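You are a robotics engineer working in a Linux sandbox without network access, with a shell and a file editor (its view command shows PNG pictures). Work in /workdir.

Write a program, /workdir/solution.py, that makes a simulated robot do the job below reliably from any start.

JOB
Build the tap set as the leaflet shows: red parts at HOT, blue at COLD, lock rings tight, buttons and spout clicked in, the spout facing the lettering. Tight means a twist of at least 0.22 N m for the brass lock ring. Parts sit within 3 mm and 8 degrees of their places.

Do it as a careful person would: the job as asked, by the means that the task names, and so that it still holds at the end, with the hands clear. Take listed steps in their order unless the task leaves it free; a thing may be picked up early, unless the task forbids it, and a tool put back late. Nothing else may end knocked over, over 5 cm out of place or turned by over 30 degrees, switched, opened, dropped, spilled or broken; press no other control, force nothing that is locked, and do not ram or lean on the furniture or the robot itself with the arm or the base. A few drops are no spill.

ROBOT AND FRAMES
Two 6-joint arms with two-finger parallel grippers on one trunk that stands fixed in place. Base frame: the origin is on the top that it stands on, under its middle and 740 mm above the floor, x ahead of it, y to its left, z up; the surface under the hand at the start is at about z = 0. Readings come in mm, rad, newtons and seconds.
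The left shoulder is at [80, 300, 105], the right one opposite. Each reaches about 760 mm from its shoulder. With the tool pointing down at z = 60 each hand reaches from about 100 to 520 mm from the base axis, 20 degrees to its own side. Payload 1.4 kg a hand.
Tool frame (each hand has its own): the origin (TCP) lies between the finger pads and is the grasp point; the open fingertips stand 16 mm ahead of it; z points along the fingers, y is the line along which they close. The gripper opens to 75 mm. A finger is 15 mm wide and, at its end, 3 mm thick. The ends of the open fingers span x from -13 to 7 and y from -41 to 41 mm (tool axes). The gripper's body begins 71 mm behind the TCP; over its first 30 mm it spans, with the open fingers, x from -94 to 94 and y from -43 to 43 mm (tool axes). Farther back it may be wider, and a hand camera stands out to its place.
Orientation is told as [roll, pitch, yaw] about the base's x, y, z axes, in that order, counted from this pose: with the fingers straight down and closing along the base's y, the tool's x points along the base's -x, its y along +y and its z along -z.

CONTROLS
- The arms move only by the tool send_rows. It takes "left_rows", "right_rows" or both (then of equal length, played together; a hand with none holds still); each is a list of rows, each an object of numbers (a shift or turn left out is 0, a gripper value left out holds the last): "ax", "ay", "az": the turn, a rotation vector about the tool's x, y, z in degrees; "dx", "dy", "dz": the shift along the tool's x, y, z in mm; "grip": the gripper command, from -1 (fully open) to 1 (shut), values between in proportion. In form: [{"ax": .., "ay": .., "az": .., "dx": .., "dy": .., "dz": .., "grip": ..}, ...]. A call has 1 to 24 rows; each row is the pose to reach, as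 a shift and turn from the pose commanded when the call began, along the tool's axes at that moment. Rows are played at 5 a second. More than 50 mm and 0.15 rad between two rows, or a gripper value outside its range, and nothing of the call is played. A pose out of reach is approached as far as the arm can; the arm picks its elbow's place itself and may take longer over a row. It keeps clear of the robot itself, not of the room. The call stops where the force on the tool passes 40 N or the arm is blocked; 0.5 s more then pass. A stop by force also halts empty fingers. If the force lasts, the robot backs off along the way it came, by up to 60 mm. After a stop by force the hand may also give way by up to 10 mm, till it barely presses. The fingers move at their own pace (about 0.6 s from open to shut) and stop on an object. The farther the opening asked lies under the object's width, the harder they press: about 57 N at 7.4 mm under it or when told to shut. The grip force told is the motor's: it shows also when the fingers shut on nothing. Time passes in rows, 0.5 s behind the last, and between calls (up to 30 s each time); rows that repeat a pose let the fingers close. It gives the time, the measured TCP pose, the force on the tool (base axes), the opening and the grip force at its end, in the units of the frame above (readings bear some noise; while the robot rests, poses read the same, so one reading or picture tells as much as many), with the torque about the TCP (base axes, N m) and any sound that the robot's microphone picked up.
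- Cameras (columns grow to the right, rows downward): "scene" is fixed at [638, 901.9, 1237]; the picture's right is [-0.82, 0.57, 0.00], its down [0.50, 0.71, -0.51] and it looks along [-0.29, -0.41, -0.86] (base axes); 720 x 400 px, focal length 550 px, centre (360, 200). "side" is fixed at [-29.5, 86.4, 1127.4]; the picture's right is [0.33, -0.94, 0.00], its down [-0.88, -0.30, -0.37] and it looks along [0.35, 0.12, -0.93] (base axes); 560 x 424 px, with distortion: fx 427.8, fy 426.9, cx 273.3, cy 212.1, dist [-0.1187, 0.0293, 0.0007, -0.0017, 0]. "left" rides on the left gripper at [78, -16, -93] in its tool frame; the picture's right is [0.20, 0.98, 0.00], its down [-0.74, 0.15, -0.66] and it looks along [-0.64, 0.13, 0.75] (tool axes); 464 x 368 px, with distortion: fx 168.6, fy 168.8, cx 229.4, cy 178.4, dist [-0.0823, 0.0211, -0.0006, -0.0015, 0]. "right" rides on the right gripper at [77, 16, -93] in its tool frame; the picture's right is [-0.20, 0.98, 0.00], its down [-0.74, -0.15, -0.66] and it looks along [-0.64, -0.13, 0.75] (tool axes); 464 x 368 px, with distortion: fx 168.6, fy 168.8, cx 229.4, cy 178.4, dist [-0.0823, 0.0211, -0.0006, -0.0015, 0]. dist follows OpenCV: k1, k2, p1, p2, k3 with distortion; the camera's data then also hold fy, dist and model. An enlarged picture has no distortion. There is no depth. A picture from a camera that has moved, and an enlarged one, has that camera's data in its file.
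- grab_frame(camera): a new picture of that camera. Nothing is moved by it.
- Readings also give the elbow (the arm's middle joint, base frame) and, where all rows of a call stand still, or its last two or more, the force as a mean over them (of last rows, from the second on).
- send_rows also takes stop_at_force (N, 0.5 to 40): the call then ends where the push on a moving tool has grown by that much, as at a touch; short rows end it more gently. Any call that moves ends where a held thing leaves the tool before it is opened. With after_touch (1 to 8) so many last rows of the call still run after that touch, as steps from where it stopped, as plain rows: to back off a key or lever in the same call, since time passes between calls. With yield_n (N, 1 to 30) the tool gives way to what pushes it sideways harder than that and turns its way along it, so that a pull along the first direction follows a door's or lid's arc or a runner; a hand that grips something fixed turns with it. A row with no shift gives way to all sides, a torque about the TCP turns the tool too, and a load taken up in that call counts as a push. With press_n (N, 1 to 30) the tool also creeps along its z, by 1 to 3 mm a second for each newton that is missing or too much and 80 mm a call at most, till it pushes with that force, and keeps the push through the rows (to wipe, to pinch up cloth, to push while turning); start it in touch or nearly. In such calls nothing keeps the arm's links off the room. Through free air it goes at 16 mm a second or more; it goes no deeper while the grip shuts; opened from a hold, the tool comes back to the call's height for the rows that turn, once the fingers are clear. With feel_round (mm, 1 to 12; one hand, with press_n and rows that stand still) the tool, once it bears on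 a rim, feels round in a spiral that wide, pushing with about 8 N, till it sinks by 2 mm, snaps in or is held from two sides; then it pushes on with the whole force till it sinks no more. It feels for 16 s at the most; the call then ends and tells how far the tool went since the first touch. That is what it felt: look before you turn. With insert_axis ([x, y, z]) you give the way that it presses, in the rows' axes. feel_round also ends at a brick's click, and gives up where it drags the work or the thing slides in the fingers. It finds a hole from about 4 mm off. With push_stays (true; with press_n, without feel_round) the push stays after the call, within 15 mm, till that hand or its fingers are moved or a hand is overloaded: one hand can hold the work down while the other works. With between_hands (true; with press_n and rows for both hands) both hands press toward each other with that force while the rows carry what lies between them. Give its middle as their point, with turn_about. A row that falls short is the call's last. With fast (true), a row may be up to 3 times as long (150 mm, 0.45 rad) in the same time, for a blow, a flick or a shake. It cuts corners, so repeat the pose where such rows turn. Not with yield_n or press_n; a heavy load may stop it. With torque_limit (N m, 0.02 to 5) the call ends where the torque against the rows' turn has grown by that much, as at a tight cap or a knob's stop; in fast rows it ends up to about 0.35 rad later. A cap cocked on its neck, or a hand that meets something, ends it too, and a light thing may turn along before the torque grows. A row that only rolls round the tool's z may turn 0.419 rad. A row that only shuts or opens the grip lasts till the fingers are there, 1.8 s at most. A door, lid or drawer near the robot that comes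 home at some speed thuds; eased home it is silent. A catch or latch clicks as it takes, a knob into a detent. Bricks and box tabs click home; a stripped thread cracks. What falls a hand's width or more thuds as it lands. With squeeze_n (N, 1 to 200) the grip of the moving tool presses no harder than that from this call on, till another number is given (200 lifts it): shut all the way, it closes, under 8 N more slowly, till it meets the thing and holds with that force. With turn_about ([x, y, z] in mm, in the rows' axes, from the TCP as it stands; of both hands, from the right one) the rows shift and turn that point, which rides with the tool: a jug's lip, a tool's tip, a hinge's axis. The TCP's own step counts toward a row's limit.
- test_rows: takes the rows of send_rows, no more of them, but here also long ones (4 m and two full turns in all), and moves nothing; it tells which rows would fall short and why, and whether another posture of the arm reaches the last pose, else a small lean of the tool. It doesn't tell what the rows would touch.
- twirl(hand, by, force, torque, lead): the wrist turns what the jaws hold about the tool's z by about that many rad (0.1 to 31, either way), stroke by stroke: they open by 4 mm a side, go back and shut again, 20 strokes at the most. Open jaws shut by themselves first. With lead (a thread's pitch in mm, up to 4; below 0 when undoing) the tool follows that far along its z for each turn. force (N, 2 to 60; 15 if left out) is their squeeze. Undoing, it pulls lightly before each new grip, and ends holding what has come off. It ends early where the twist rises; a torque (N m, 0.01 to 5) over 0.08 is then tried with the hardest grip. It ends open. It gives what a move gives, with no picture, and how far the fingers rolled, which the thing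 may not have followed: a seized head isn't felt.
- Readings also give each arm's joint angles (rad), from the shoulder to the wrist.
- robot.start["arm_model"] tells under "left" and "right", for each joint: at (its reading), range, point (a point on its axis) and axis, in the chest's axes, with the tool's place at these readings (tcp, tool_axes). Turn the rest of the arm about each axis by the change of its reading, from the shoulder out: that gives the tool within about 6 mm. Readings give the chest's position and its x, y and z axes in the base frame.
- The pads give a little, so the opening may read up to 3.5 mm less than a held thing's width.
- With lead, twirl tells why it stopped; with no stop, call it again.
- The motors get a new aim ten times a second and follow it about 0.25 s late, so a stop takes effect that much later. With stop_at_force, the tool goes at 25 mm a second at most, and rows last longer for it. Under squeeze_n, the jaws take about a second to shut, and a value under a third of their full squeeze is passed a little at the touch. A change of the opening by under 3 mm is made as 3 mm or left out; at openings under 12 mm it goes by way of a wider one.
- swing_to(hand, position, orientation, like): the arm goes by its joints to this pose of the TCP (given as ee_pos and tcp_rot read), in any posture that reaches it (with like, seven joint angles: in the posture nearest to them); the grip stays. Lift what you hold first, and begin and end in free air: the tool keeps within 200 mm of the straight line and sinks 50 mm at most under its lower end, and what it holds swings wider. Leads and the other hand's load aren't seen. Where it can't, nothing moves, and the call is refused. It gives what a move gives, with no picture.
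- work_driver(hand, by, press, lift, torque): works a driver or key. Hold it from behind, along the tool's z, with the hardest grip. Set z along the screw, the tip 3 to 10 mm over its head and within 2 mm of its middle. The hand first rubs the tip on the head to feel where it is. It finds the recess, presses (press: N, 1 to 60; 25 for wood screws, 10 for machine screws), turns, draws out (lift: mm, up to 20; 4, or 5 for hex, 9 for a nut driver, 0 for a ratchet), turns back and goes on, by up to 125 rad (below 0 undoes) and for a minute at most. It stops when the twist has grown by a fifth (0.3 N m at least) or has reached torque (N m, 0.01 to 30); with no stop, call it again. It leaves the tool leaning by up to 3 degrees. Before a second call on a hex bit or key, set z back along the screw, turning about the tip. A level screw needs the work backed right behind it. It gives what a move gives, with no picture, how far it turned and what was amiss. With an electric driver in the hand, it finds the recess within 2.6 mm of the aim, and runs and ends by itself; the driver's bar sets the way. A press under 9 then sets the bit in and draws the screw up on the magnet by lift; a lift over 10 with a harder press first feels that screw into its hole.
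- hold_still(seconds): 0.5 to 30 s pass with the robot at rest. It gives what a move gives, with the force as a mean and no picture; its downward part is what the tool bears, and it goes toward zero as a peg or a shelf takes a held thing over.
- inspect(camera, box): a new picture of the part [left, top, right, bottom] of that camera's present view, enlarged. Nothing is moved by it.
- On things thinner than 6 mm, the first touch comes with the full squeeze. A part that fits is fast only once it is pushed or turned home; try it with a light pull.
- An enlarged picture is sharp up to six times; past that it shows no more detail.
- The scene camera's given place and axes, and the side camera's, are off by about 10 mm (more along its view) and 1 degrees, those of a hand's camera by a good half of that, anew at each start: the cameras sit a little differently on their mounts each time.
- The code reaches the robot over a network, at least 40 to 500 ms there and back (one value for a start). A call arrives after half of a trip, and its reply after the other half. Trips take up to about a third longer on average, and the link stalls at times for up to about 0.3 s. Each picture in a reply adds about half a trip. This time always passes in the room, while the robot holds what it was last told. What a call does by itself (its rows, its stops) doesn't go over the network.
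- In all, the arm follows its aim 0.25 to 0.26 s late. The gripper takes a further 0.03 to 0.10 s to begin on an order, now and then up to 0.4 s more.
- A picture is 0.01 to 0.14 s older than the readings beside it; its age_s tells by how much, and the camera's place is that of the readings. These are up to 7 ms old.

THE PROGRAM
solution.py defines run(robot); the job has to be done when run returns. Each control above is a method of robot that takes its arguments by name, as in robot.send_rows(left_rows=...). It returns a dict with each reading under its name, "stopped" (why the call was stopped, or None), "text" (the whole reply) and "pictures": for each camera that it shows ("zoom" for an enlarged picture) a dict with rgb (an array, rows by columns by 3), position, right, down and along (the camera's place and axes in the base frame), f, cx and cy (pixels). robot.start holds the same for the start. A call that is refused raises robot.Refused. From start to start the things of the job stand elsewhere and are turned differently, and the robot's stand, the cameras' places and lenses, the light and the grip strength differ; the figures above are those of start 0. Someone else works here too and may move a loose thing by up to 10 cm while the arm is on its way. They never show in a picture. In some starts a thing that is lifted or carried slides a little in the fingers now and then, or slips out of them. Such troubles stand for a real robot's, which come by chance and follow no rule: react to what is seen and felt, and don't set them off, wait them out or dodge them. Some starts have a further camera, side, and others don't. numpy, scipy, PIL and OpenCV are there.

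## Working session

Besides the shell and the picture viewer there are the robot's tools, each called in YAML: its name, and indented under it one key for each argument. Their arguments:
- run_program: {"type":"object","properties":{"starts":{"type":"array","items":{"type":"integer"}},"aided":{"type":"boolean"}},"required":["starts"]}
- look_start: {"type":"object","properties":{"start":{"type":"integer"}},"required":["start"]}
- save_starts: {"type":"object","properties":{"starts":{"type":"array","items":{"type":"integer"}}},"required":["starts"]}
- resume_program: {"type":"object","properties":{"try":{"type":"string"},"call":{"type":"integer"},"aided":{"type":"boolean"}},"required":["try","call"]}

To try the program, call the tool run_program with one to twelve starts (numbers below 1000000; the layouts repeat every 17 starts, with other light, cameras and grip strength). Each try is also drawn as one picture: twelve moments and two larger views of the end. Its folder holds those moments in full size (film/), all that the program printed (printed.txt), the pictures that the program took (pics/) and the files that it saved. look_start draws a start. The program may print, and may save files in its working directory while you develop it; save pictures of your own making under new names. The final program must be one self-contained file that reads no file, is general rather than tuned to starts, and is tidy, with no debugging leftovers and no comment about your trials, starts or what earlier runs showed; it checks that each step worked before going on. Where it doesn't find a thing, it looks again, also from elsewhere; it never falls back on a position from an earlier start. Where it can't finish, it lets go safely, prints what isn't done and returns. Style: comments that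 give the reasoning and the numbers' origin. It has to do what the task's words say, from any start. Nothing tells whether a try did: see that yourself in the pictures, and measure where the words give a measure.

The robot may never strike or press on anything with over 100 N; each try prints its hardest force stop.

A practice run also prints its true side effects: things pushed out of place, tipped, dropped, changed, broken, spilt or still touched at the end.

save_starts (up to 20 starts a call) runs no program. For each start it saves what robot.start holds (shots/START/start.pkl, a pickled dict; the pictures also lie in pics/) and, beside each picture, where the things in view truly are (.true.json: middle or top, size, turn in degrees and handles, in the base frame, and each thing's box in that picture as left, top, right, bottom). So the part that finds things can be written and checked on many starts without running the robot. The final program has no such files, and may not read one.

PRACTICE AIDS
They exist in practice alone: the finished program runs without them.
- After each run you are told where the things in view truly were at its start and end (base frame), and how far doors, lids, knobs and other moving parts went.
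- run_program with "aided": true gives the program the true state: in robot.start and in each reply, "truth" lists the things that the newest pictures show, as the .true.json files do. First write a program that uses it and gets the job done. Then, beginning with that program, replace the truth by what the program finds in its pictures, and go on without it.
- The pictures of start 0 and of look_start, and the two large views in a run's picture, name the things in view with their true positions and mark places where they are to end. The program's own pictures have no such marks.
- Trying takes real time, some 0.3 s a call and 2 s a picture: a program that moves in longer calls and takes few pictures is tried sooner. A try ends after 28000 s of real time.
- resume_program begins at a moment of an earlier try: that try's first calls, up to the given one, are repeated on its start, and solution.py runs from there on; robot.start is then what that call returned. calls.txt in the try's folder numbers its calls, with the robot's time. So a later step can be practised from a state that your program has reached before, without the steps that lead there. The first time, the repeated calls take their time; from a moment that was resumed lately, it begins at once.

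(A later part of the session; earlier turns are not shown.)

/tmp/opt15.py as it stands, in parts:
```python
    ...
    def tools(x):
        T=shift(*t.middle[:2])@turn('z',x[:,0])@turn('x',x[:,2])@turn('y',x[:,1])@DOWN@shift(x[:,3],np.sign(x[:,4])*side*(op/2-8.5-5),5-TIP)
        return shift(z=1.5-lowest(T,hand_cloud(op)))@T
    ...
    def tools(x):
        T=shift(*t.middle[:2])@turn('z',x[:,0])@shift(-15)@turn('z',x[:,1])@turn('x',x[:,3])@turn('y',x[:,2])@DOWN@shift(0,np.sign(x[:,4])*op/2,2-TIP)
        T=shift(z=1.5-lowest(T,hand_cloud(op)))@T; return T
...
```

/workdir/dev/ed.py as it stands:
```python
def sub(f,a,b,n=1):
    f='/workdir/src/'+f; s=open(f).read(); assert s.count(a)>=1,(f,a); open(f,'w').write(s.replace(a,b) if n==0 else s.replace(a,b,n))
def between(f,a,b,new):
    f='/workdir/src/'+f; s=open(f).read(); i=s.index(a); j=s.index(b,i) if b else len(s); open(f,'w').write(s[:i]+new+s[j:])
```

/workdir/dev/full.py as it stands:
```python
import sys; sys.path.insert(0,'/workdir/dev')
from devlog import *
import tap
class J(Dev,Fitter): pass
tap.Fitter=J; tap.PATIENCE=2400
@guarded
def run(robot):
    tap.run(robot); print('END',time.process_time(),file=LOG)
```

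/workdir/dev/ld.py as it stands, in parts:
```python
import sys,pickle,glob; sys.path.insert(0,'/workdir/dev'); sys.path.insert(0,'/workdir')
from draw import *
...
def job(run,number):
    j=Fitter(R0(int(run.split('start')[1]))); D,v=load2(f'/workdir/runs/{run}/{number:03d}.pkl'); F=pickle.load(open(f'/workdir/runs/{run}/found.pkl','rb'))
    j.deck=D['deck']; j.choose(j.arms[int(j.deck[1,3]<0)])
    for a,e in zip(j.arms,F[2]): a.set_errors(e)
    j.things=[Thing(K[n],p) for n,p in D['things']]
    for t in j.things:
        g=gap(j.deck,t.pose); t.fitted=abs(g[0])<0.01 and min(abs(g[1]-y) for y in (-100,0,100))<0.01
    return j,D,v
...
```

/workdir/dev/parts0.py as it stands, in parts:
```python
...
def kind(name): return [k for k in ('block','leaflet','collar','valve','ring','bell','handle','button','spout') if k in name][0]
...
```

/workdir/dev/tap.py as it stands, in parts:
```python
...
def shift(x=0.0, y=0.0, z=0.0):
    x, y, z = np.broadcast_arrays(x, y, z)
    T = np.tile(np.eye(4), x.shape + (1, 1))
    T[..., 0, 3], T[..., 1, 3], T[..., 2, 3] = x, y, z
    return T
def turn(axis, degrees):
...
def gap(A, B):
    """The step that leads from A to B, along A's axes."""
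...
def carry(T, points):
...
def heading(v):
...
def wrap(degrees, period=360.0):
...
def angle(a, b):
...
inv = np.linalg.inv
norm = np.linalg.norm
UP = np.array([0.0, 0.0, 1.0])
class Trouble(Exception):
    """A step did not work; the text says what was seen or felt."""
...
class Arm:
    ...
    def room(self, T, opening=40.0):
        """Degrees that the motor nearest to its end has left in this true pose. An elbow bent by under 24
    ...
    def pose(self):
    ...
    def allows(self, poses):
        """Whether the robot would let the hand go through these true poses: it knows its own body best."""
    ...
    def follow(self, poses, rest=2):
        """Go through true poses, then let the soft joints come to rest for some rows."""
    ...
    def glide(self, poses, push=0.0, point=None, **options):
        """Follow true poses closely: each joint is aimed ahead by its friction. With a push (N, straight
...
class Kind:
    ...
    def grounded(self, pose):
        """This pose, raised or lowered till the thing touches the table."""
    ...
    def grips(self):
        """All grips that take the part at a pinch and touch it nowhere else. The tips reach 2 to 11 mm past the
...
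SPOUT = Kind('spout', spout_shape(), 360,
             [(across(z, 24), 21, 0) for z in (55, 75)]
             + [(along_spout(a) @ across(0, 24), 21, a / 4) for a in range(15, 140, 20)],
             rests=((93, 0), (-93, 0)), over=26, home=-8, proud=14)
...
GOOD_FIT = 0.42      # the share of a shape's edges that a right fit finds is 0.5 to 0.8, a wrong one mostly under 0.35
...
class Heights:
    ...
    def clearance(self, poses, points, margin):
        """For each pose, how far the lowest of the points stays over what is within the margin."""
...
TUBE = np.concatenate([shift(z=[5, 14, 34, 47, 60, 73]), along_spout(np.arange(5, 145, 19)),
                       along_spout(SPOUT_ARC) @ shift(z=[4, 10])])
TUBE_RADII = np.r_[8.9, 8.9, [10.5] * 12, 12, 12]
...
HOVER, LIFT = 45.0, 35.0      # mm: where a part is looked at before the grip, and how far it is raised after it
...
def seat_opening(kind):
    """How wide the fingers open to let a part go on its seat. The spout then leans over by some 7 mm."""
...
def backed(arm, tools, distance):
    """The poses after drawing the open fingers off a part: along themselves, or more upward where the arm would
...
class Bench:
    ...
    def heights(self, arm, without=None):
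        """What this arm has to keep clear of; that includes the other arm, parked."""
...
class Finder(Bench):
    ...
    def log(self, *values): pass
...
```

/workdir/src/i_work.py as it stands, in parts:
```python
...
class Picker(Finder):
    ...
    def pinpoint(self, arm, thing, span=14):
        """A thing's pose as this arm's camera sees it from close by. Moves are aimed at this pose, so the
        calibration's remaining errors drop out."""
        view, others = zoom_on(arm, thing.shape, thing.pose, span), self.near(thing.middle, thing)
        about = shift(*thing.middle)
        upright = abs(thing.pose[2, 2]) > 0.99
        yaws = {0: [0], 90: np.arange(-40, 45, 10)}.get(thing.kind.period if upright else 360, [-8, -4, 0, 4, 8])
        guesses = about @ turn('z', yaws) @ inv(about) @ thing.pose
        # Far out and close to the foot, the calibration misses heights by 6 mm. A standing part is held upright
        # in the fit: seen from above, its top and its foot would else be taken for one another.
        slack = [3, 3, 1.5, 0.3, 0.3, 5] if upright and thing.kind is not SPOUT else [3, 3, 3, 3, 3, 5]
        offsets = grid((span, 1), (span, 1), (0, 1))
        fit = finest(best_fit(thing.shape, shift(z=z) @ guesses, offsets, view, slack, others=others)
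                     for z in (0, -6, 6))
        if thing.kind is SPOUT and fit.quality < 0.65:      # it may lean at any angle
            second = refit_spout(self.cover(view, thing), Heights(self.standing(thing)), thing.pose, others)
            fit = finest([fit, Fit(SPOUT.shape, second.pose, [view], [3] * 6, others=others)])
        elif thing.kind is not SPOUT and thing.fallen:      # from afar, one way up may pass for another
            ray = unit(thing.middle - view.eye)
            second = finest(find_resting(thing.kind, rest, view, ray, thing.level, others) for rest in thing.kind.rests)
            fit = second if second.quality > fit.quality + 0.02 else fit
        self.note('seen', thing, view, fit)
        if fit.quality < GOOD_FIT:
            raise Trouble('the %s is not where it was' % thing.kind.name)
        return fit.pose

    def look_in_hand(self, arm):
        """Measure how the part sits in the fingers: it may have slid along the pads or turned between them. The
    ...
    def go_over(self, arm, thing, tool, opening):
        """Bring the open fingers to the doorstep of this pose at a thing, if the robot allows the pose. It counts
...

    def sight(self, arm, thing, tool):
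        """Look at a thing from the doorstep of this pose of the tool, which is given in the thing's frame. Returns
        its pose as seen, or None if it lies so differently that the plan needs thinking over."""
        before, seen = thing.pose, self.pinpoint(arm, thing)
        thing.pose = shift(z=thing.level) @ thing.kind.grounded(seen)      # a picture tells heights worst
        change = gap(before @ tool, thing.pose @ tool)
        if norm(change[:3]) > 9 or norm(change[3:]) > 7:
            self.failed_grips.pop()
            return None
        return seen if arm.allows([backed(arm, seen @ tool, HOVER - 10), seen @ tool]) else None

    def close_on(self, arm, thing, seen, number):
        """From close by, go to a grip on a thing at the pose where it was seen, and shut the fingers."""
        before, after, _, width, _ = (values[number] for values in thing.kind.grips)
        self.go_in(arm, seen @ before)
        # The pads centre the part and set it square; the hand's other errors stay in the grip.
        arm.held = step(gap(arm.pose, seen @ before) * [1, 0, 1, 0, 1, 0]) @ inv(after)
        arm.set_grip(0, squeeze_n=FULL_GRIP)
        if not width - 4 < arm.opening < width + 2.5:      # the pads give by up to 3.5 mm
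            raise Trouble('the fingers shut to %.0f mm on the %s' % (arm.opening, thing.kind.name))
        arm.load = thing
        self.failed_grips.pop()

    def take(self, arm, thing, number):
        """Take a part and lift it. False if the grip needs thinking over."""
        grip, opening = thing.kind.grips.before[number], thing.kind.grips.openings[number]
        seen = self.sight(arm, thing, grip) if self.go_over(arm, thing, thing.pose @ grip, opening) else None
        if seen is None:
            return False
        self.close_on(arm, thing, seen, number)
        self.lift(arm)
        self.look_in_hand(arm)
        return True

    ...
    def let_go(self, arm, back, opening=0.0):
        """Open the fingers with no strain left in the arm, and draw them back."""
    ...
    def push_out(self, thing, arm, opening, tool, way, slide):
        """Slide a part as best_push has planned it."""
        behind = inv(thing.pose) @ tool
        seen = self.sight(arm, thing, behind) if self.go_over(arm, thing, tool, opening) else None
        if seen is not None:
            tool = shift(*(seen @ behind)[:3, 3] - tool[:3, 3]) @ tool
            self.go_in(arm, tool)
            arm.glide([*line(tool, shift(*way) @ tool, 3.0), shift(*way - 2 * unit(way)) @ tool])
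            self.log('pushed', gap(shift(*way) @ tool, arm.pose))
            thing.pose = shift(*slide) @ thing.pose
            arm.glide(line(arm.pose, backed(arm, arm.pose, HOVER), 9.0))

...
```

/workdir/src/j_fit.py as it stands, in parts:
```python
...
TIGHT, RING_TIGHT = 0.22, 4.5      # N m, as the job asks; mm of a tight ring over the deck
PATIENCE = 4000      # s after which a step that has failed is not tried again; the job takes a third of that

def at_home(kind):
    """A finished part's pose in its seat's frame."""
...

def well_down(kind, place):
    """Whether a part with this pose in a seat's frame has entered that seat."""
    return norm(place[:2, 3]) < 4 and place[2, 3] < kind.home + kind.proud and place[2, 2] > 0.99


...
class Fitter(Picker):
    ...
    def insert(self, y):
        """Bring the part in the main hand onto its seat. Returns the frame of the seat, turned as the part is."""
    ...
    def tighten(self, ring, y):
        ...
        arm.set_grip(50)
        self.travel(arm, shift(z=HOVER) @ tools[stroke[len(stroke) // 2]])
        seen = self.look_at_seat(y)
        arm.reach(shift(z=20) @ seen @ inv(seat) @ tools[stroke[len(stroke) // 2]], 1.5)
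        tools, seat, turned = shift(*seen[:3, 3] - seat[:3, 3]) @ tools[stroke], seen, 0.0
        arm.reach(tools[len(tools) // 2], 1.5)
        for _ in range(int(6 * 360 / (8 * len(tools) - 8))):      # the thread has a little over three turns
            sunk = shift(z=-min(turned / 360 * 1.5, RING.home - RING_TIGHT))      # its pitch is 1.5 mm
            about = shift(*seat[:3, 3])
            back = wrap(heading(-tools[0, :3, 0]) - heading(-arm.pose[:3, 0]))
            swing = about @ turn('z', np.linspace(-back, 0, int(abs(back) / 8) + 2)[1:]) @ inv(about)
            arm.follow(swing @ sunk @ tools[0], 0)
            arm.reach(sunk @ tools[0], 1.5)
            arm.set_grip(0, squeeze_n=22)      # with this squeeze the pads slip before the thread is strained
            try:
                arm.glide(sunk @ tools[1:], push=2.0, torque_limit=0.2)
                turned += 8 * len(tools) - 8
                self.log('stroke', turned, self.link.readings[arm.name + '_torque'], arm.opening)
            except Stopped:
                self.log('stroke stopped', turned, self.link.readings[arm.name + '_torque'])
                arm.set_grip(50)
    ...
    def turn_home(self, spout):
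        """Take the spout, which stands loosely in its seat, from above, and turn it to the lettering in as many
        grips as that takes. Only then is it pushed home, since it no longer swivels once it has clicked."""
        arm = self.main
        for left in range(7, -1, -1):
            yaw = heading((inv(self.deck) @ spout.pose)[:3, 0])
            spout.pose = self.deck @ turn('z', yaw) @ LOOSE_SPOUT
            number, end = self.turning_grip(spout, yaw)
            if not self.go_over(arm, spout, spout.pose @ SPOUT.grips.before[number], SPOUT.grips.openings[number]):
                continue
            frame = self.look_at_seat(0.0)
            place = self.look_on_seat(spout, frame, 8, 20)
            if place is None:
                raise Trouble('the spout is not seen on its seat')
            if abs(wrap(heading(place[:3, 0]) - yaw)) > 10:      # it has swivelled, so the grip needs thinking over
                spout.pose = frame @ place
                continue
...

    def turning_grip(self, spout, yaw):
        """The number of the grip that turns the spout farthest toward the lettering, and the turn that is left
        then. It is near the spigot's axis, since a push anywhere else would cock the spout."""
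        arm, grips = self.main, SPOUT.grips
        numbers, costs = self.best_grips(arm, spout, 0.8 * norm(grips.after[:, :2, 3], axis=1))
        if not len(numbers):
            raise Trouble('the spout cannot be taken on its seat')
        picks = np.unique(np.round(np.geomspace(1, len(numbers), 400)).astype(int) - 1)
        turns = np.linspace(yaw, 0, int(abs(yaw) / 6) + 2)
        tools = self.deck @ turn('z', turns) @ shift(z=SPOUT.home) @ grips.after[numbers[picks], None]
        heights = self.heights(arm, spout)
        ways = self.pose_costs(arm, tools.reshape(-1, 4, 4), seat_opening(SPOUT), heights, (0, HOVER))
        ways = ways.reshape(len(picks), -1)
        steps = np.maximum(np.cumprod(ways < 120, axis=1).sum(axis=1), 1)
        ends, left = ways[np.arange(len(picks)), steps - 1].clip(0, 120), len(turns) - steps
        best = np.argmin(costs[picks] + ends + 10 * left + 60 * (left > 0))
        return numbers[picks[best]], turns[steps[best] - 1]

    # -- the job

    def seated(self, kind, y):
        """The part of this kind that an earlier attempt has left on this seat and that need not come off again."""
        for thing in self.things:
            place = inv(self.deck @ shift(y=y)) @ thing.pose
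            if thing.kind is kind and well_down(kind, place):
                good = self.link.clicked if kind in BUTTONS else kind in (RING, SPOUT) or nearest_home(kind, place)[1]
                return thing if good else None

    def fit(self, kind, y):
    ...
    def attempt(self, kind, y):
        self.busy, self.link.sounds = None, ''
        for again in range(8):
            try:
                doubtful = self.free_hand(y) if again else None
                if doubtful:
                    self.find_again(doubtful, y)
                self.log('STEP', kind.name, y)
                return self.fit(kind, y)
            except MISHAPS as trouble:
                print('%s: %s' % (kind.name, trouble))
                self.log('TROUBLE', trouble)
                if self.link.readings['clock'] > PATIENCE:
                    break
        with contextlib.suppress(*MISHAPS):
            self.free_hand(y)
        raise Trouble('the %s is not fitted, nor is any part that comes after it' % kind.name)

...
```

```bash
cd /workdir; for d in runs/053_start{49,66,83,56,60} runs/054_start77; do echo $d; grep -E "FOUND (spout|block)|seen spout" $d/log.txt | head -4 | cut -c1-120;  grep -E "grip .* spout" $d/log.txt | head -1; done; grep -E "#6[3-6]|#3[0-3]" runs/056_start2004/log.txt | cut -c1-120; cat dev/mont.py
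```

```text
runs/053_start49
 227 FOUND block [195.65  31.46  17.6 ]
 227 FOUND spout [258.61  -8.45  70.22]
1490 #247 seen spout 0.59 [ 1.46 -5.55 -8.08 -1.94 -0.37 -1.28]
1482 grip right spout [258.61  -8.45  70.22] lean 8.64 opening 37
runs/053_start66
 166 FOUND block [196.58  33.87  14.69]
 166 FOUND spout [266.34 -10.13  66.46]
1349 #149 seen spout 0.59 [-4.85  3.34 -6.92  0.44  5.46  1.06]
1342 grip right spout [266.34 -10.13  66.46] lean 7.30 opening 37
runs/053_start83
 192 FOUND block [198.25  33.94  14.64]
 192 FOUND spout [261.79  -5.68  68.17]
1475 #163 seen spout 0.60 [-5.35 -4.11 -8.27 -2.17  2.74 -2.45]
1466 grip right spout [261.79  -5.68  68.17] lean 5.30 opening 37
runs/053_start56
 176 FOUND block [300.97 -31.15  23.75]
 212 FOUND spout [360.42 -80.18  70.08]
1254 #130 seen spout 0.62 [ 2.55  0.46 -3.32  1.08 -1.4   0.35]
1244 grip right spout [360.42 -80.18  70.08] lean 8.82 opening 37
runs/053_start60
 170 FOUND block [340.46  27.28  20.58]
 526 FOUND spout [400.86  -9.13  68.8 ]
1484 #220 seen spout 0.63 [ 0.88 -9.12 -8.24 -1.24  1.96 -2.32]
1475 grip right spout [400.86  -9.13  68.8 ] lean 17.59 opening 37
runs/054_start77
 147 FOUND block [338.23  31.78  13.34]
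 147 FOUND spout [407.79  -0.95  70.31]
1148 #132 seen spout 0.64 [-2.3   6.14 -6.    1.61 -1.46 -2.81]
1139 grip right spout [407.79  -0.95  70.31] lean 19.26 opening 37
 146 #30 try lock ring 0.03 0.09 0.88 [ 220. -399.    5.]
 146 #31 try collar 0.02 0.05 0.87 [ 211. -393.    1.]
 163 #32 scan right [201. -33. 268.] cpu 30
 163 #33 try block 0.76 0.95 0.93 [194.  34.  -1.]
 189 #63 seed right [ 302. -411.  276.] cpu 50
 189 #64 try cross handle 0.65 0.98 1.00 [ 320. -262.    4.]
 196 #65 scan right [ 272. -145.  293.] cpu 51
 196 #66 try spout 0.52 0.96 0.98 [253.  27.  -6.]
import sys,cv2,numpy as np,os
def mont(files,out,cols=3,w=464,flip=False,label=True):
    ims=[]
    for f in files:
        im=cv2.imread(f) if isinstance(f,str) else f
        if flip: im=im[::-1,::-1].copy()
        im=cv2.resize(im,(w,int(im.shape[0]*w/im.shape[1])),interpolation=cv2.INTER_AREA if im.shape[1]>w else cv2.INTER_CUBIC)
        if label and isinstance(f,str): cv2.putText(im,os.path.basename(f)[:-4],(3,12),0,0.42,(0,255,255),1)
        ims.append(im)
    H=max(i.shape[0] for i in ims)
    ims=[np.pad(i,((0,H-i.shape[0]),(0,0),(0,0))) for i in ims]
    while len(ims)%cols: ims.append(ims[0]*0)
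    cv2.imwrite(out,np.vstack([np.hstack(ims[i:i+cols]) for i in range(0,len(ims),cols)]))
if __name__=='__main__':
    a=sys.argv[1:]; flip=a[0]=='-f'
    if flip: a=a[1:]
    mont(a[2:],'/workdir/view/a.png',int(a[0]),int(a[1]),flip)
```

View /workdir/runs/056_start2004/066_try.jpg

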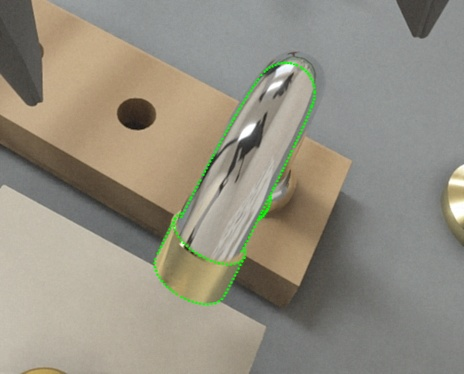

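```bash
cd /workdir; cat > /tmp/e5.py <<'EOF'
import sys; sys.path.insert(0,'/workdir/dev')
from ed import *
J='j_fit.py'; I='i_work.py'
sub(I,'''        if fit.quality < GOOD_FIT:
            raise Trouble('the %s is not where it was' % thing.kind.name)
        return fit.pose
''','''        if fit.quality < GOOD_FIT:
            raise Trouble('the %s is not where it was' % thing.kind.name)
        thing.pose = shift(z=thing.level) @ thing.kind.grounded(fit.pose)      # a picture tells heights worst
        return fit.pose
''')
sub(I,'''        thing.pose = shift(z=thing.level) @ thing.kind.grounded(seen)      # a picture tells heights worst
''','')
sub(I,'''        """A thing's pose as this arm's camera sees it from close by. Moves are aimed at this pose, so the
        calibration's remaining errors drop out."""''','''        """Update a thing's pose, and return it just as this arm's camera sees it from close by. Moves are aimed
        at that pose, so the calibration's remaining errors drop out."""''')
sub(J,'''PATIENCE = 4000''','''HAND_SIDE, HAND_SWEEP = 60, 115      # mm that the fingers' roots stand out sideways and at most, with 10 to spare
PATIENCE = 4000''')
sub(J,'''def well_down(''','''def swivelled(pose, point, degrees):
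    """A pose turned about the upright through a point."""
    return shift(*point) @ turn('z', degrees) @ shift(*-point) @ pose


def well_down(''')
sub(J,'''            about = shift(*seat[:3, 3])
            back = wrap(heading(-tools[0, :3, 0]) - heading(-arm.pose[:3, 0]))
            swing = about @ turn('z', np.linspace(-back, 0, int(abs(back) / 8) + 2)[1:]) @ inv(about)
            arm.follow(swing @ sunk @ tools[0], 0)
''','''            back = wrap(heading(-tools[0, :3, 0]) - heading(-arm.pose[:3, 0]))
            arm.follow(swivelled(sunk @ tools[0], seat[:3, 3], np.linspace(-back, 0, int(abs(back) / 8) + 2)[1:]), 0)
''')
sub(J,'''self.turning_grip(spout, yaw)
''','''self.turning_grip(spout, self.deck @ at_home(SPOUT), yaw)
''')
sub(J,'''    def turning_grip(self, spout, yaw):
        """The number of the grip that turns the spout farthest toward the lettering, and the turn that is left
        then. It is near the spigot's axis, since a push anywhere else would cock the spout."""''','''    def turning_grip(self, spout, goal, yaw):
        """The number of the grip that turns the spout, which stands this far turned from a goal, farthest toward
        that, and the turn that is left then. It is near the spigot's axis, since a push anywhere else would cock
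        the spout."""''')
sub(J,'''the spout cannot be taken on its seat''','''the spout cannot be taken where it stands''')
sub(J,'''        tools = self.deck @ turn('z', turns) @ shift(z=SPOUT.home) @ grips.after[numbers[picks], None]''','''        tools = goal @ turn('z', turns) @ grips.after[numbers[picks], None]''')
sub(J,'''    # -- the job
''','''    def make_room(self, y, needed):
        """A spout that stands in the block is as high as the fingers' roots are when they work at a seat. If its
        arch is nearer to this seat than needed, swivel it in its hole till it is beyond the hand's sweep."""
        arm, opening, turns = self.main, seat_opening(SPOUT), np.array(sorted(range(-170, 181, 10), key=abs))
        seats, arch = carry(self.deck, [(0, y, 0), (0, 0, 0), (0, -y, 0)]), TUBE[6:, :3, 3]
        for spout in 5 * [thing for thing in self.things if thing.kind is SPOUT and thing.pose[2, 2] > 0.95]:
            poses = swivelled(spout.pose, spout.pose[:3, 3], turns)
            rooms = norm(carry(poses, arch)[:, :, None, :2] - seats[:, :2], axis=-1).min(axis=1) - TUBE_RADII[-1]
            free = self.heights(arm, spout).clearance(poses, arch, 24) > TUBE_RADII[-1]
            best = np.argmax(np.minimum(rooms.min(axis=1), HAND_SWEEP) * free - 0.1 * np.abs(turns))
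            self.log('room', rooms[0], turns[best], rooms[best])
            if rooms[0, 0] > needed or not turns[best]:
                break
            number, left = self.turning_grip(spout, poses[best], -turns[best])
            seen = self.approach(arm, spout, SPOUT.grips.before[number], opening)
            if seen is not None:
                self.close_on(arm, spout, seen, number)
                by = turns[best] + left
                with contextlib.suppress(Stopped):      # the look after it tells how far it has come
                    arm.glide(swivelled(arm.pose, seen[:3, 3], np.linspace(0, by, int(abs(by) / 5) + 2)[1:]))
                self.let_go(arm, HOVER, opening)
                self.pinpoint(arm, spout)
        self.busy = None

    # -- the job
''')
sub(J,'''                self.log('STEP', kind.name, y)
''','''                self.log('STEP', kind.name, y)
                if kind is not SPOUT and again < 4:      # after a mishap, more room is worth the trouble
                    self.make_room(y, HAND_SWEEP - 15 if again else HAND_SIDE)
''')
# one method for going to the doorstep and looking
between(I,'''    def sight(self''','''    def close_on''','''    def approach(self, arm, thing, tool, opening):
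        """Go to the doorstep of this pose of the tool, which is given in a thing's frame, and look at the thing.
        Returns its pose as seen, or None if the plan needs thinking over, as when it lies much differently."""
        planned = thing.pose @ tool
        if not self.go_over(arm, thing, planned, opening):
            return None
        seen = self.pinpoint(arm, thing)
        change = gap(planned, thing.pose @ tool)
        if norm(change[:3]) > 9 or norm(change[3:]) > 7:
            self.failed_grips.pop()
            return None
        return seen if arm.allows([backed(arm, seen @ tool, HOVER - 10), seen @ tool]) else None

''')
sub(I,'''        grip, opening = thing.kind.grips.before[number], thing.kind.grips.openings[number]
        seen = self.sight(arm, thing, grip) if self.go_over(arm, thing, thing.pose @ grip, opening) else None
''','''        seen = self.approach(arm, thing, thing.kind.grips.before[number], thing.kind.grips.openings[number])
''')
sub(I,'''        seen = self.sight(arm, thing, behind) if self.go_over(arm, thing, tool, opening) else None
''','''        seen = self.approach(arm, thing, behind, opening)
''')
EOF
python3 /tmp/e5.py; grep -n "pinpoint\|sight(" src/*.py; python3 dev/build.py; cat > /tmp/t3.py <<'EOF'
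import sys; sys.path.insert(0,'/workdir/dev')
from ld import *
import glob
for run in '056_start2004 053_start49 053_start66 053_start56 054_start77'.split():
    n=min(int(f.split('/')[-1][:3]) for f in glob.glob(f'/workdir/runs/{run}/[0-9]*_held.jpg'))
    j,D,v=job(run,n); j.log=lambda *a:print(run,*[np.round(x) if not isinstance(x,str) else x for x in a])
    def ap(arm,t,tool,op): print('  grip',tool[:3,3].round(),'lean',angle((t.pose@tool)[:3,2],-UP).round(),'room',arm.room(t.pose@tool).round()); raise Trouble('x')
    j.approach=ap
    tg=j.turning_grip
    def tg2(*a): r=tg(*a); print('  left',r[1]); return r
    j.turning_grip=tg2
    try: j.make_room(100,100)
    except Trouble as e: pass
EOF
python3 /tmp/t3.py
```

```text
src/c_fit.py:40:def in_sight(view, points, others):
src/c_fit.py:62:        seen = in_sight(view, carry(pose, shape.marks(numbers, along)[0]), others)
src/c_fit.py:133:    seen = in_sight(view, carry(pose, points), others)
src/d_colour.py:34:    seen = near & in_sight(view, points, others)
src/i_work.py:11:    def pinpoint(self, arm, thing, span=14):
src/i_work.py:75:        seen = self.pinpoint(arm, thing)
src/j_fit.py:280:                self.pinpoint(arm, spout)
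056_start2004 room [ 38. 134. 234.] 80 [114. 214. 313.]
  left 0.0
  grip [-0.  0. 78.] lean 6.0 room 20.0
053_start49 room [ 41. 139. 238.] 70 [118. 211. 304.]
  left 0.0
  grip [ 0.  0. 78.] lean 1.0 room 16.0
053_start66 room [ 39. 135. 235.] 60 [116. 200. 291.]
  left 0.0
  grip [ 0.  0. 78.] lean 7.0 room 24.0
053_start56 room [ 68. 168. 267.] -50 [114. 211. 310.]
  left 0.0
  grip [-0.  0. 78.] lean 9.0 room 22.0
054_start77 room [ 81. 163. 257.] 30 [121. 194. 284.]
  left 0.0
  grip [ -8.   1. 107.] lean 17.0 room 20.0
```

```bash
cd /workdir; cat > /tmp/e6.py <<'EOF'
import sys; sys.path.insert(0,'/workdir/dev')
from ed import *
sub('j_fit.py','''        for spout in 5 * [thing for thing in self.things if thing.kind is SPOUT and thing.pose[2, 2] > 0.95]:
''','''        spout = next((thing for thing in self.things if thing.kind is SPOUT and thing.pose[2, 2] > 0.95), None)
        for _ in range(5 if spout else 0):
''')
EOF
python3 /tmp/e6.py; python3 dev/build.py; cp dev/full.py solution.py; sed -i 's/tap.PATIENCE=2400/tap.PATIENCE=2400; tap.HAND_SIDE=100/' solution.py
```

```text
(no output)
```

run_program:
  starts: [2004,2021,2038,2055,2011,2015]
  aided: true

```text
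start 2004: the program ran to its end; ended at 1277 s after 820 calls; force stops 0; side effects: none; picture: runs/057_start2004/film.png
truly, at the start (base frame, mm): red valve middle [218.0, 205.0, 38.0], turned 20.0 degrees; silver bell cover middle [217.0, -433.0, 19.0], turned 169.0 degrees; gold cross handle middle [87.0, -626.0, 11.0], turned -61.0 degrees; blue valve middle [9.0, -122.0, 38.0], turned 21.0 degrees; silver bell cover middle [244.0, -559.0, 19.0], turned 166.0 degrees; gold cross handle middle [322.0, -260.0, 11.0], turned -133.0 degrees; gold spout collar middle [378.0, 91.0, 7.0], turned 115.0 degrees; brass lock ring middle [-19.0, 207.0, 8.0], turned 46.0 degrees; red button middle [122.0, -127.0, 6.0], turned 16.0 degrees; brass lock ring middle [162.0, 180.0, 8.0], turned 62.0 degrees; blue button middle [159.0, -238.0, 6.0], turned 140.0 degrees; silver spout middle [262.0, -9.0, 72.0], turned -2.0 degrees; tap set leaflet middle [517.0, -198.0, 133.0], turned -95.0 degrees; valve block middle [199.0, 33.0, 13.0], turned -92.0 degrees
truly, at the end (base frame, mm): red valve middle [238.0, -100.0, 86.0], turned 1.0 degrees; silver bell cover middle [239.0, -100.0, 75.0], turned -96.0 degrees; gold cross handle middle [239.0, -301.0, 105.0], turned 0.0 degrees; blue valve middle [239.0, -300.0, 86.0], turned 0.0 degrees; silver bell cover middle [240.0, -300.0, 75.0], turned -136.0 degrees; gold cross handle middle [239.0, -100.0, 105.0], turned -180.0 degrees; gold spout collar middle [238.0, -200.0, 63.0], turned -153.0 degrees; brass lock ring middle [239.0, -300.0, 69.0], turned 78.0 degrees; red button middle [238.0, -100.0, 122.0], turned 18.0 degrees; brass lock ring middle [239.0, -100.0, 69.0], turned 5.0 degrees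; blue button middle [239.0, -300.0, 122.0], turned -99.0 degrees; silver spout middle [202.0, -200.0, 116.0], turned -91.0 degrees; valve block middle [198.0, 33.0, 13.0], turned -92.0 degrees
The tap set is built.

start 2021: the program ran to its end; ended at 1654 s after 1075 calls; force stops 0; side effects: none; picture: runs/057_start2021/film.png
truly, at the start (base frame, mm): red valve middle [218.0, 205.0, 38.0], turned 20.0 degrees; silver bell cover middle [217.0, -433.0, 19.0], turned 169.0 degrees; gold cross handle middle [87.0, -626.0, 11.0], turned -61.0 degrees; blue valve middle [9.0, -122.0, 38.0], turned 21.0 degrees; silver bell cover middle [244.0, -559.0, 19.0], turned 166.0 degrees; gold cross handle middle [322.0, -260.0, 11.0], turned -133.0 degrees; gold spout collar middle [378.0, 91.0, 7.0], turned 115.0 degrees; brass lock ring middle [-19.0, 207.0, 8.0], turned 46.0 degrees; red button middle [122.0, -127.0, 6.0], turned 16.0 degrees; brass lock ring middle [162.0, 180.0, 8.0], turned 62.0 degrees; blue button middle [159.0, -238.0, 6.0], turned 140.0 degrees; silver spout middle [262.0, -9.0, 72.0], turned -2.0 degrees; tap set leaflet middle [518.0, -198.0, 133.0], turned -95.0 degrees; valve block middle [199.0, 33.0, 13.0], turned -92.0 degrees
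truly, at the end (base frame, mm): red valve middle [238.0, -100.0, 86.0], turned -90.0 degrees; silver bell cover middle [238.0, -100.0, 75.0], turned -100.0 degrees; gold cross handle middle [239.0, -300.0, 105.0], turned 0.0 degrees; blue valve middle [239.0, -300.0, 86.0], turned 0.0 degrees; silver bell cover middle [239.0, -301.0, 75.0], turned -141.0 degrees; gold cross handle middle [239.0, -100.0, 105.0], turned 89.0 degrees; gold spout collar middle [238.0, -200.0, 63.0], turned 97.0 degrees; brass lock ring middle [239.0, -300.0, 69.0], turned -116.0 degrees; red button middle [238.0, -100.0, 122.0], turned -8.0 degrees; brass lock ring middle [239.0, -100.0, 69.0], turned 5.0 degrees; blue button middle [239.0, -300.0, 122.0], turned 138.0 degrees; silver spout middle [202.0, -200.0, 116.0], turned -90.0 degrees; valve block middle [232.0, 36.0, 13.0], turned -117.0 degrees
collar: the fingers shut to 0 mm on the collar
spout: the spout does not go onto its seat
spout: the spout is not where it was
The tap set is built.

start 2038: the program ran to its end; ended at 1849 s after 1116 calls; force stops 0; side effects: none; picture: runs/057_start2038/film.png
truly, at the start (base frame, mm): red valve middle [218.0, 205.0, 38.0], turned 20.0 degrees; silver bell cover middle [217.0, -433.0, 19.0], turned 169.0 degrees; gold cross handle middle [87.0, -626.0, 11.0], turned -61.0 degrees; blue valve middle [9.0, -122.0, 38.0], turned 21.0 degrees; silver bell cover middle [244.0, -559.0, 19.0], turned 166.0 degrees; gold cross handle middle [322.0, -260.0, 11.0], turned -133.0 degrees; gold spout collar middle [378.0, 91.0, 7.0], turned 115.0 degrees; brass lock ring middle [-19.0, 207.0, 8.0], turned 46.0 degrees; red button middle [122.0, -127.0, 6.0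], turned 16.0 degrees; brass lock ring middle [162.0, 180.0, 8.0], turned 62.0 degrees; blue button middle [159.0, -238.0, 6.0], turned 140.0 degrees; silver spout middle [262.0, -9.0, 72.0], turned -2.0 degrees; tap set leaflet middle [517.0, -198.0, 133.0], turned -95.0 degrees; valve block middle [199.0, 33.0, 13.0], turned -92.0 degrees
truly, at the end (base frame, mm): red valve middle [238.0, -100.0, 86.0], turned -90.0 degrees; silver bell cover middle [239.0, -100.0, 75.0], turned -101.0 degrees; gold cross handle middle [239.0, -300.0, 105.0], turned 0.0 degrees; silver bell cover middle [239.0, -300.0, 75.0], turned -140.0 degrees; gold cross handle middle [238.0, -100.0, 105.0], turned 173.0 degrees; gold spout collar middle [238.0, -200.0, 63.0], turned -13.0 degrees; brass lock ring middle [239.0, -300.0, 69.0], turned 57.0 degrees; red button middle [238.0, -100.0, 122.0], turned -17.0 degrees; brass lock ring middle [239.0, -100.0, 69.0], turned 0.0 degrees; blue button middle [239.0, -300.0, 122.0], turned 139.0 degrees; silver spout middle [202.0, -200.0, 116.0], turned -90.0 degrees; valve block middle [199.0, 42.0, 13.0], turned -101.0 degrees
spout: the spout does not go onto its seat
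The tap set is built.

start 2055: the program ran to its end; ended at 2018 s after 1372 calls; force stops 0; side effects: tap block tipped; tap block was pushed out of place; picture: runs/057_start2055/film.png
truly, at the start (base frame, mm): red valve middle [218.0, 205.0, 38.0], turned 20.0 degrees; silver bell cover middle [217.0, -433.0, 19.0], turned 169.0 degrees; gold cross handle middle [87.0, -626.0, 11.0], turned -61.0 degrees; blue valve middle [9.0, -122.0, 38.0], turned 21.0 degrees; silver bell cover middle [244.0, -559.0, 19.0], turned 166.0 degrees; gold cross handle middle [322.0, -260.0, 11.0], turned -133.0 degrees; gold spout collar middle [378.0, 91.0, 7.0], turned 115.0 degrees; brass lock ring middle [-19.0, 207.0, 8.0], turned 46.0 degrees; red button middle [122.0, -127.0, 6.0], turned 16.0 degrees; brass lock ring middle [162.0, 180.0, 8.0], turned 62.0 degrees; blue button middle [159.0, -238.0, 6.0], turned 140.0 degrees; silver spout middle [262.0, -9.0, 72.0], turned -2.0 degrees; tap set leaflet middle [517.0, -198.0, 133.0], turned -95.0 degrees; valve block middle [199.0, 33.0, 13.0], turned -92.0 degrees
truly, at the end (base frame, mm): red valve middle [238.0, -100.0, 86.0], turned 91.0 degrees; silver bell cover middle [238.0, -100.0, 75.0], turned -100.0 degrees; gold cross handle middle [239.0, -300.0, 105.0], turned 0.0 degrees; blue valve middle [239.0, -300.0, 86.0], turned 0.0 degrees; silver bell cover middle [239.0, -300.0, 75.0], turned -138.0 degrees; gold cross handle middle [238.0, -100.0, 105.0], turned -172.0 degrees; gold spout collar middle [238.0, -200.0, 63.0], turned -22.0 degrees; brass lock ring middle [239.0, -300.0, 69.0], turned 48.0 degrees; red button middle [238.0, -100.0, 122.0], turned -11.0 degrees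; brass lock ring middle [239.0, -100.0, 69.0], turned 7.0 degrees; blue button middle [239.0, -300.0, 122.0], turned -112.0 degrees; silver spout middle [202.0, -200.0, 116.0], turned -91.0 degrees; valve block middle [295.0, 48.0, 35.0], turned 52.0 degrees
lock ring: the lock ring is not where it was
lock ring: the fingers shut to 0 mm on the lock ring
lock ring: the lock ring is not where it was
spout: the spout does not go onto its seat
spout: the spout is not where it was
spout: the right arm cannot get there
The tap set is built.

start 2011: the program ran to its end; ended at 1205 s after 763 calls; force stops 0; side effects: none; picture: runs/057_start2011/film.png
truly, at the start (base frame, mm): red valve middle [218.0, -254.0, 38.0], turned 57.0 degrees; silver bell cover middle [461.0, -582.0, 19.0], turned -175.0 degrees; gold cross handle middle [427.0, -686.0, 11.0], turned 18.0 degrees; blue valve middle [272.0, -299.0, 38.0], turned 105.0 degrees; silver bell cover middle [295.0, -681.0, 19.0], turned 1.0 degrees; gold cross handle middle [119.0, -426.0, 11.0], turned 139.0 degrees; gold spout collar middle [491.0, 47.0, 7.0], turned 152.0 degrees; brass lock ring middle [121.0, 89.0, 8.0], turned 89.0 degrees; red button middle [209.0, -193.0, 6.0], turned -142.0 degrees; brass lock ring middle [292.0, 103.0, 8.0], turned -18.0 degrees; blue button middle [266.0, -226.0, 6.0], turned -48.0 degrees; silver spout middle [361.0, -78.0, 72.0], turned -10.0 degrees; tap set leaflet middle [609.0, -268.0, 133.0], turned -69.0 degrees; valve block middle [304.0, -27.0, 13.0], turned -100.0 degrees
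truly, at the end (base frame, mm): red valve middle [339.0, -200.0, 86.0], turned 0.0 degrees; silver bell cover middle [339.0, -200.0, 75.0], turned -120.0 degrees; gold cross handle middle [339.0, -400.0, 105.0], turned 90.0 degrees; silver bell cover middle [339.0, -400.0, 75.0], turned 40.0 degrees; gold cross handle middle [339.0, -200.0, 105.0], turned 89.0 degrees; gold spout collar middle [338.0, -300.0, 63.0], turned 134.0 degrees; brass lock ring middle [339.0, -400.0, 69.0], turned -25.0 degrees; red button middle [339.0, -200.0, 122.0], turned -140.0 degrees; brass lock ring middle [339.0, -200.0, 69.0], turned 13.0 degrees; blue button middle [339.0, -400.0, 122.0], turned -50.0 degrees; silver spout middle [302.0, -300.0, 116.0], turned -91.0 degrees; valve block middle [303.0, -28.0, 13.0], turned -101.0 degrees
The tap set is built.

start 2015: the program ran to its end; ended at 1841 s after 1045 calls; force stops 0; side effects: none; picture: runs/057_start2015/film.png
truly, at the start (base frame, mm): red valve middle [261.0, -187.0, 38.0], turned 1.0 degrees; silver bell cover middle [449.0, -361.0, 19.0], turned -124.0 degrees; gold cross handle middle [550.0, -463.0, 11.0], turned 132.0 degrees; blue valve middle [102.0, -189.0, 38.0], turned 64.0 degrees; silver bell cover middle [257.0, -371.0, 19.0], turned 154.0 degrees; gold cross handle middle [315.0, -525.0, 11.0], turned -31.0 degrees; gold spout collar middle [155.0, 18.0, 7.0], turned 132.0 degrees; brass lock ring middle [168.0, 145.0, 8.0], turned 111.0 degrees; red button middle [174.0, -146.0, 6.0], turned -51.0 degrees; brass lock ring middle [356.0, 196.0, 8.0], turned 148.0 degrees; blue button middle [176.0, -287.0, 6.0], turned 173.0 degrees; silver spout middle [403.0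, -6.0, 72.0], turned 2.0 degrees; tap set leaflet middle [639.0, -134.0, 133.0], turned -101.0 degrees; valve block middle [337.0, 31.0, 13.0], turned -88.0 degrees
truly, at the end (base frame, mm): red valve middle [339.0, -100.0, 86.0], turned 0.0 degrees; silver bell cover middle [339.0, -100.0, 75.0], turned -86.0 degrees; gold cross handle middle [339.0, -100.0, 105.0], turned 180.0 degrees; blue valve middle [339.0, -300.0, 86.0], turned 0.0 degrees; silver bell cover middle [339.0, -300.0, 75.0], turned 113.0 degrees; gold cross handle middle [338.0, -300.0, 105.0], turned -90.0 degrees; gold spout collar middle [340.0, -200.0, 63.0], turned 76.0 degrees; brass lock ring middle [339.0, -300.0, 69.0], turned 110.0 degrees; red button middle [339.0, -100.0, 122.0], turned -51.0 degrees; brass lock ring middle [339.0, -100.0, 69.0], turned -83.0 degrees; blue button middle [339.0, -300.0, 122.0], turned -55.0 degrees; silver spout middle [302.0, -202.0, 116.0], turned -87.0 degrees; valve block middle [335.0, 29.0, 13.0], turned -89.0 degrees
spout: the spout does not go onto its seat
spout: the spout is not where it was
The tap set is built.
```

```bash
cd /workdir; cp dev/final_055.py solution.py; for s in 2021 2038; do echo == $s; grep -E " room .*\] [-1-9]|MOVED (valve block|silver spout)" runs/057_start$s/log.txt | head -4 | cut -c1-170;  awk '/STEP spout/{f=1} f' runs/057_start$s/log.txt | grep -v -E "spare|seat seat" | head -24 | cut -c1-170; done
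```

```text
== 2021
 215 room [ 41.33 138.48 237.9 ] 60 [116.09 200.42 293.44]
 243 MOVED silver spout [297.   9.  72.] -> [299.   8.  71.] yaw 57.0 56.0 tilt 3 since 242
 245 room [110.09 194.27 286.56] 10 [117.3  208.9  301.33]
 354 room [286.56 194.27 110.09] 10 [301.33 208.9  117.3 ]
1219 STEP spout 0.00
1219 costs 27.34 inf inf
1219 grip right spout [299.09   6.29  62.46] lean 4.77 opening 37
1227 #152 seen spout 0.59 [ 3.03 -0.31  4.08 -0.64 -0.42 -0.09]
1239 in [ 0.2   0.08 -0.68  0.06 -0.06 -0.01]
1242 MOVED valve block [200.  33.  13.] -> [198.  28.  38.] yaw -92.0 -90.0 tilt 2 since 1240
1242 #153 held spout 0.55 [-0.7  -0.23 -1.61 -0.   -0.42  0.24] [ 0.59 -0.23 80.29]
1254 #154 held spout 0.51 [ 0.07 -4.38  2.55 -2.09  0.09 -0.69] [ 0.52 -4.6  77.74]
1266 low [ 0.42 -4.05 20.08 -0.84 -0.65  0.05] [-0. -0.]
1273 low [-0.36  2.52 20.39  0.21 -0.46  0.05] [1.69 1.06]
1282 low [-2.09  2.88 20.91  0.33 -0.46  0.05] [-1.77  0.94]
1291 low [ 1.04 -1.06 20.79  0.2  -0.46 -0.07] [ 0.07 -2.  ]
1297 low [ 0.04  2.88 21.54  0.19 -0.23 -0.07] [-0.07  2.  ]
1304 low [ 0.13 -0.43 21.33  0.01 -0.75 -0.07] [-1.69 -1.06]
1311 low [ 4.14 -1.26 21.32 -0.04 -0.63 -0.18] [ 1.77 -0.94]
1317 #157 held spout 0.52 [-0.78  0.25 -0.64 -0.01  0.52  0.23] [ 1.29 -4.37 78.4 ]
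1325 low [-0.64 -0.02 21.08  0.24 -0.43  0.04] [-0.  0.]
1330 low [ 3.78  2.96 20.56  0.34 -0.65  0.05] [2.33 2.61]
1335 low [-2.87  0.79 20.72  0.33 -0.68 -0.06] [-3.43  0.71]
1343 low [ 1.66 -2.46 20.95  0.3  -0.64  0.16] [ 1.1  -3.32]
1349 low [ 1.59  4.11 20.65  0.48 -1.07 -0.04] [-1.1   3.32]
1358 low [-0.11 -2.29 20.49  0.27 -0.94  0.06] [-2.33 -2.61]
1363 low [ 6.07  0.25 20.38  0.27 -0.63 -0.06] [ 3.43 -0.71]
1368 #160 held spout 0.50 [ 0.07  0.7   0.7   0.51  0.05 -0.09] [ 1.21 -3.65 77.72]
== 2038
 341 room [ 33.78 131.43 231.  ] 70 [116.59 207.71 299.92]
1472 MOVED valve block [199.  33.  13.] -> [197.  34.  39.] yaw -92.0 -94.0 tilt 1 since 1470
1472 MOVED valve block [197.  34.  39.] -> [198.  36.  39.] yaw -94.0 -96.0 tilt 3 since 1472
1740 MOVED valve block [200.  33.  64.] -> [198.  38.  35.] yaw -102.0 -102.0 tilt 3 since 1738
1449 STEP spout 0.00
1449 costs 25.61 inf inf
1449 grip right spout [300.33  14.32  66.84] lean 1.08 opening 37
1459 #244 seen spout 0.63 [ 5.49  0.26  3.85 -0.08 -3.05  0.63]
1468 in [ 0.37  0.36 -0.2  -0.16 -0.04 -0.08]
1472 MOVED valve block [199.  33.  13.] -> [197.  34.  39.] yaw -92.0 -94.0 tilt 1 since 1470
1472 #245 held spout 0.57 [-0.39 -3.78 -0.52 -2.17 -0.41  0.15] [ 0.07 -3.78 78.72]
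1472 MOVED valve block [197.  34.  39.] -> [198.  36.  39.] yaw -94.0 -96.0 tilt 3 since 1472
1487 #246 held spout 0.64 [-0.9   0.42  1.15  0.4   0.57 -0.04] [ 0.98 -3.32 77.59]
1499 low [-0.45 -0.14 19.14  0.32 -0.25  0.08] [0. 0.]
1508 low [-0.5   0.64 19.71  0.   -0.03  0.07] [1.67 1.11]
1516 low [-2.31  0.16 19.82  0.05 -0.39 -0.03] [-1.79  0.89]
1522 low [ 1.65 -1.87 20.57  0.17 -0.65 -0.02] [ 0.13 -2.  ]
1531 low [ 0.26  2.33 20.41  0.29 -0.73  0.15] [-0.13  2.  ]
1540 low [-0.52 -0.76 20.63  0.31 -0.72 -0.08] [-1.67 -1.11]
1547 low [ 4.18 -0.15 20.41  0.46 -0.75 -0.02] [ 1.79 -0.89]
1553 #249 held spout 0.63 [-0.11  0.49  0.3   0.29  0.18  0.01] [ 1.09 -2.82 77.31]
1566 low [ 0.27  0.48 20.82  0.05 -0.63  0.04] [0. 0.]
1574 low [ 4.37  0.99 20.61 -0.07 -1.03 -0.07] [3.14 1.54]
1579 low [-1.94  2.24 20.77  0.01 -0.81 -0.07] [-2.9   1.95]
1588 low [ 1.35 -3.27 21.07  0.12 -0.91  0.04] [-0.24 -3.49]
1598 low [ 1.65  3.85 20.88  0.11 -0.69 -0.19] [0.24 3.49]
1604 low [-0.9  -1.42 20.89  0.08 -0.8   0.04] [-3.14 -1.54]
1613 low [ 4.87 -1.87 21.05  0.11 -0.9   0.04] [ 2.9  -1.95]
```

save_starts:
  starts: [2021,2038,2015]

```text
shots/2021: start.pkl, pics/000_scene.true.json, pics/000_right.true.json, pics/000_left.true.json, pics/000_side.true.json
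shots/2038: start.pkl, pics/000_scene.true.json, pics/000_right.true.json, pics/000_left.true.json, pics/000_side.true.json
shots/2015: start.pkl, pics/000_scene.true.json, pics/000_right.true.json, pics/000_left.true.json, pics/000_side.true.json
```

```bash
cd /workdir; for r in 057_start2021 057_start2038 057_start2015 057_start2004; do echo $r; awk '/STEP spout/{f=1} f' runs/$r/log.txt | grep -E "STEP|seen spout| in \[|held|MOVED" | head -5 | cut -c1-150; done; awk '$1>=1236 && $1<=1243' runs/057_start2021/moves.txt | cut -c1-200; grep -n -E " 12(1[5-9]|2[0-9])\.[0-9]" runs/057_start2021/calls.txt | head -8; head -3 runs/057_start2021/calls.txt; grep -l "MOVED valve block.*-> \[[^]]* [23][0-9]\.\]" runs/0[45]*/log.txt
```

```text
057_start2021
1219 STEP spout 0.00
1227 #152 seen spout 0.59 [ 3.03 -0.31  4.08 -0.64 -0.42 -0.09]
1239 in [ 0.2   0.08 -0.68  0.06 -0.06 -0.01]
1242 MOVED valve block [200.  33.  13.] -> [198.  28.  38.] yaw -92.0 -90.0 tilt 2 since 1240
1242 #153 held spout 0.55 [-0.7  -0.23 -1.61 -0.   -0.42  0.24] [ 0.59 -0.23 80.29]
057_start2038
1449 STEP spout 0.00
1459 #244 seen spout 0.63 [ 5.49  0.26  3.85 -0.08 -3.05  0.63]
1468 in [ 0.37  0.36 -0.2  -0.16 -0.04 -0.08]
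1472 MOVED valve block [199.  33.  13.] -> [197.  34.  39.] yaw -92.0 -94.0 tilt 1 since 1470
1472 #245 held spout 0.57 [-0.39 -3.78 -0.52 -2.17 -0.41  0.15] [ 0.07 -3.78 78.72]
057_start2015
1311 STEP spout 0.00
1322 #151 seen spout 0.61 [-4.37 -8.31 -2.04 -1.83  3.61 -4.08]
1330 in [-0.04 -0.03 -0.27  0.04 -0.03  0.06]
1331 MOVED valve block [338.  32.  13.] -> [342.  36.  14.] yaw -89.0 -89.0 tilt 1 since 1330
1333 MOVED valve block [342.  36.  14.] -> [340.  34.  14.] yaw -89.0 -89.0 tilt 1 since 1331
057_start2004
1190 STEP spout 0.00
1198 #154 seen spout 0.62 [ 5.36  5.19  4.37  1.74 -3.51  1.62]
1206 in [ 0.45  0.4   0.11 -0.09 -0.    0.  ]
1209 #155 held spout 0.58 [ 0.26 -3.44 -2.4  -2.11  0.18  0.55] [-0.7  -3.44 80.29]
1222 #156 held spout 0.63 [ 0.46  2.62  2.13  1.52 -0.2  -0.04] [-1.14 -0.75 78.26]
1236 r glide reach 2 at [266.1  26.2  80.8] q [ 64.  24.  69.  82.  -5. -82.] cmd-read [ 0.11  0.38 -0.23 -0.01  0.12  0.12] F [-1.6 -2.1 -1.8]
1237 r glide reach 2 at [268.2  28.8  81.6] q [ 64.  24.  69.  82.  -5. -83.] cmd-read [-0.05 -0.93  0.32 -0.05 -0.04 -0.14] F [ 1.9  3.2 -1.2]
1238 r glide reach 2 at [266.6  26.3  83. ] q [ 64.  24.  69.  82.  -5. -83.] cmd-read [ 0.03 -0.67  0.3  -0.01 -0.13  0.07] F [ 0.3  1.  -0.3]
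1239 r glide reach 2 at [267.2  26.9  82.7] q [ 64.  24.  69.  82.  -5. -83.] cmd-read [ 0.12  0.26  0.15 -0.34  0.16 -0.  ] F [-1.4 -3.3 -0.6]
1242 r glide lift 7 at [266.   25.1 109. ] q [ 64.  25.  62.  90.  -5. -83.] cmd-read [ 0.05 -0.37 -1.4   0.75  0.1   0.06] F [-1.9 -2.9 -6.4]
747:747 1215.2 s send_rows
748:748 1216.3 s send_rows
749:749 1217.7 s send_rows
750:750 1219.1 s send_rows
751:751 1219.2 s inspect
752:752 1219.4 s inspect
753:753 1221.4 s send_rows
754:754 1221.7 s test_rows
1 1.0 s send_rows
2 3.0 s send_rows
3 3.1 s inspect
runs/052_start49/log.txt
runs/057_start2021/log.txt
runs/057_start2038/log.txt
runs/057_start2055/log.txt
```

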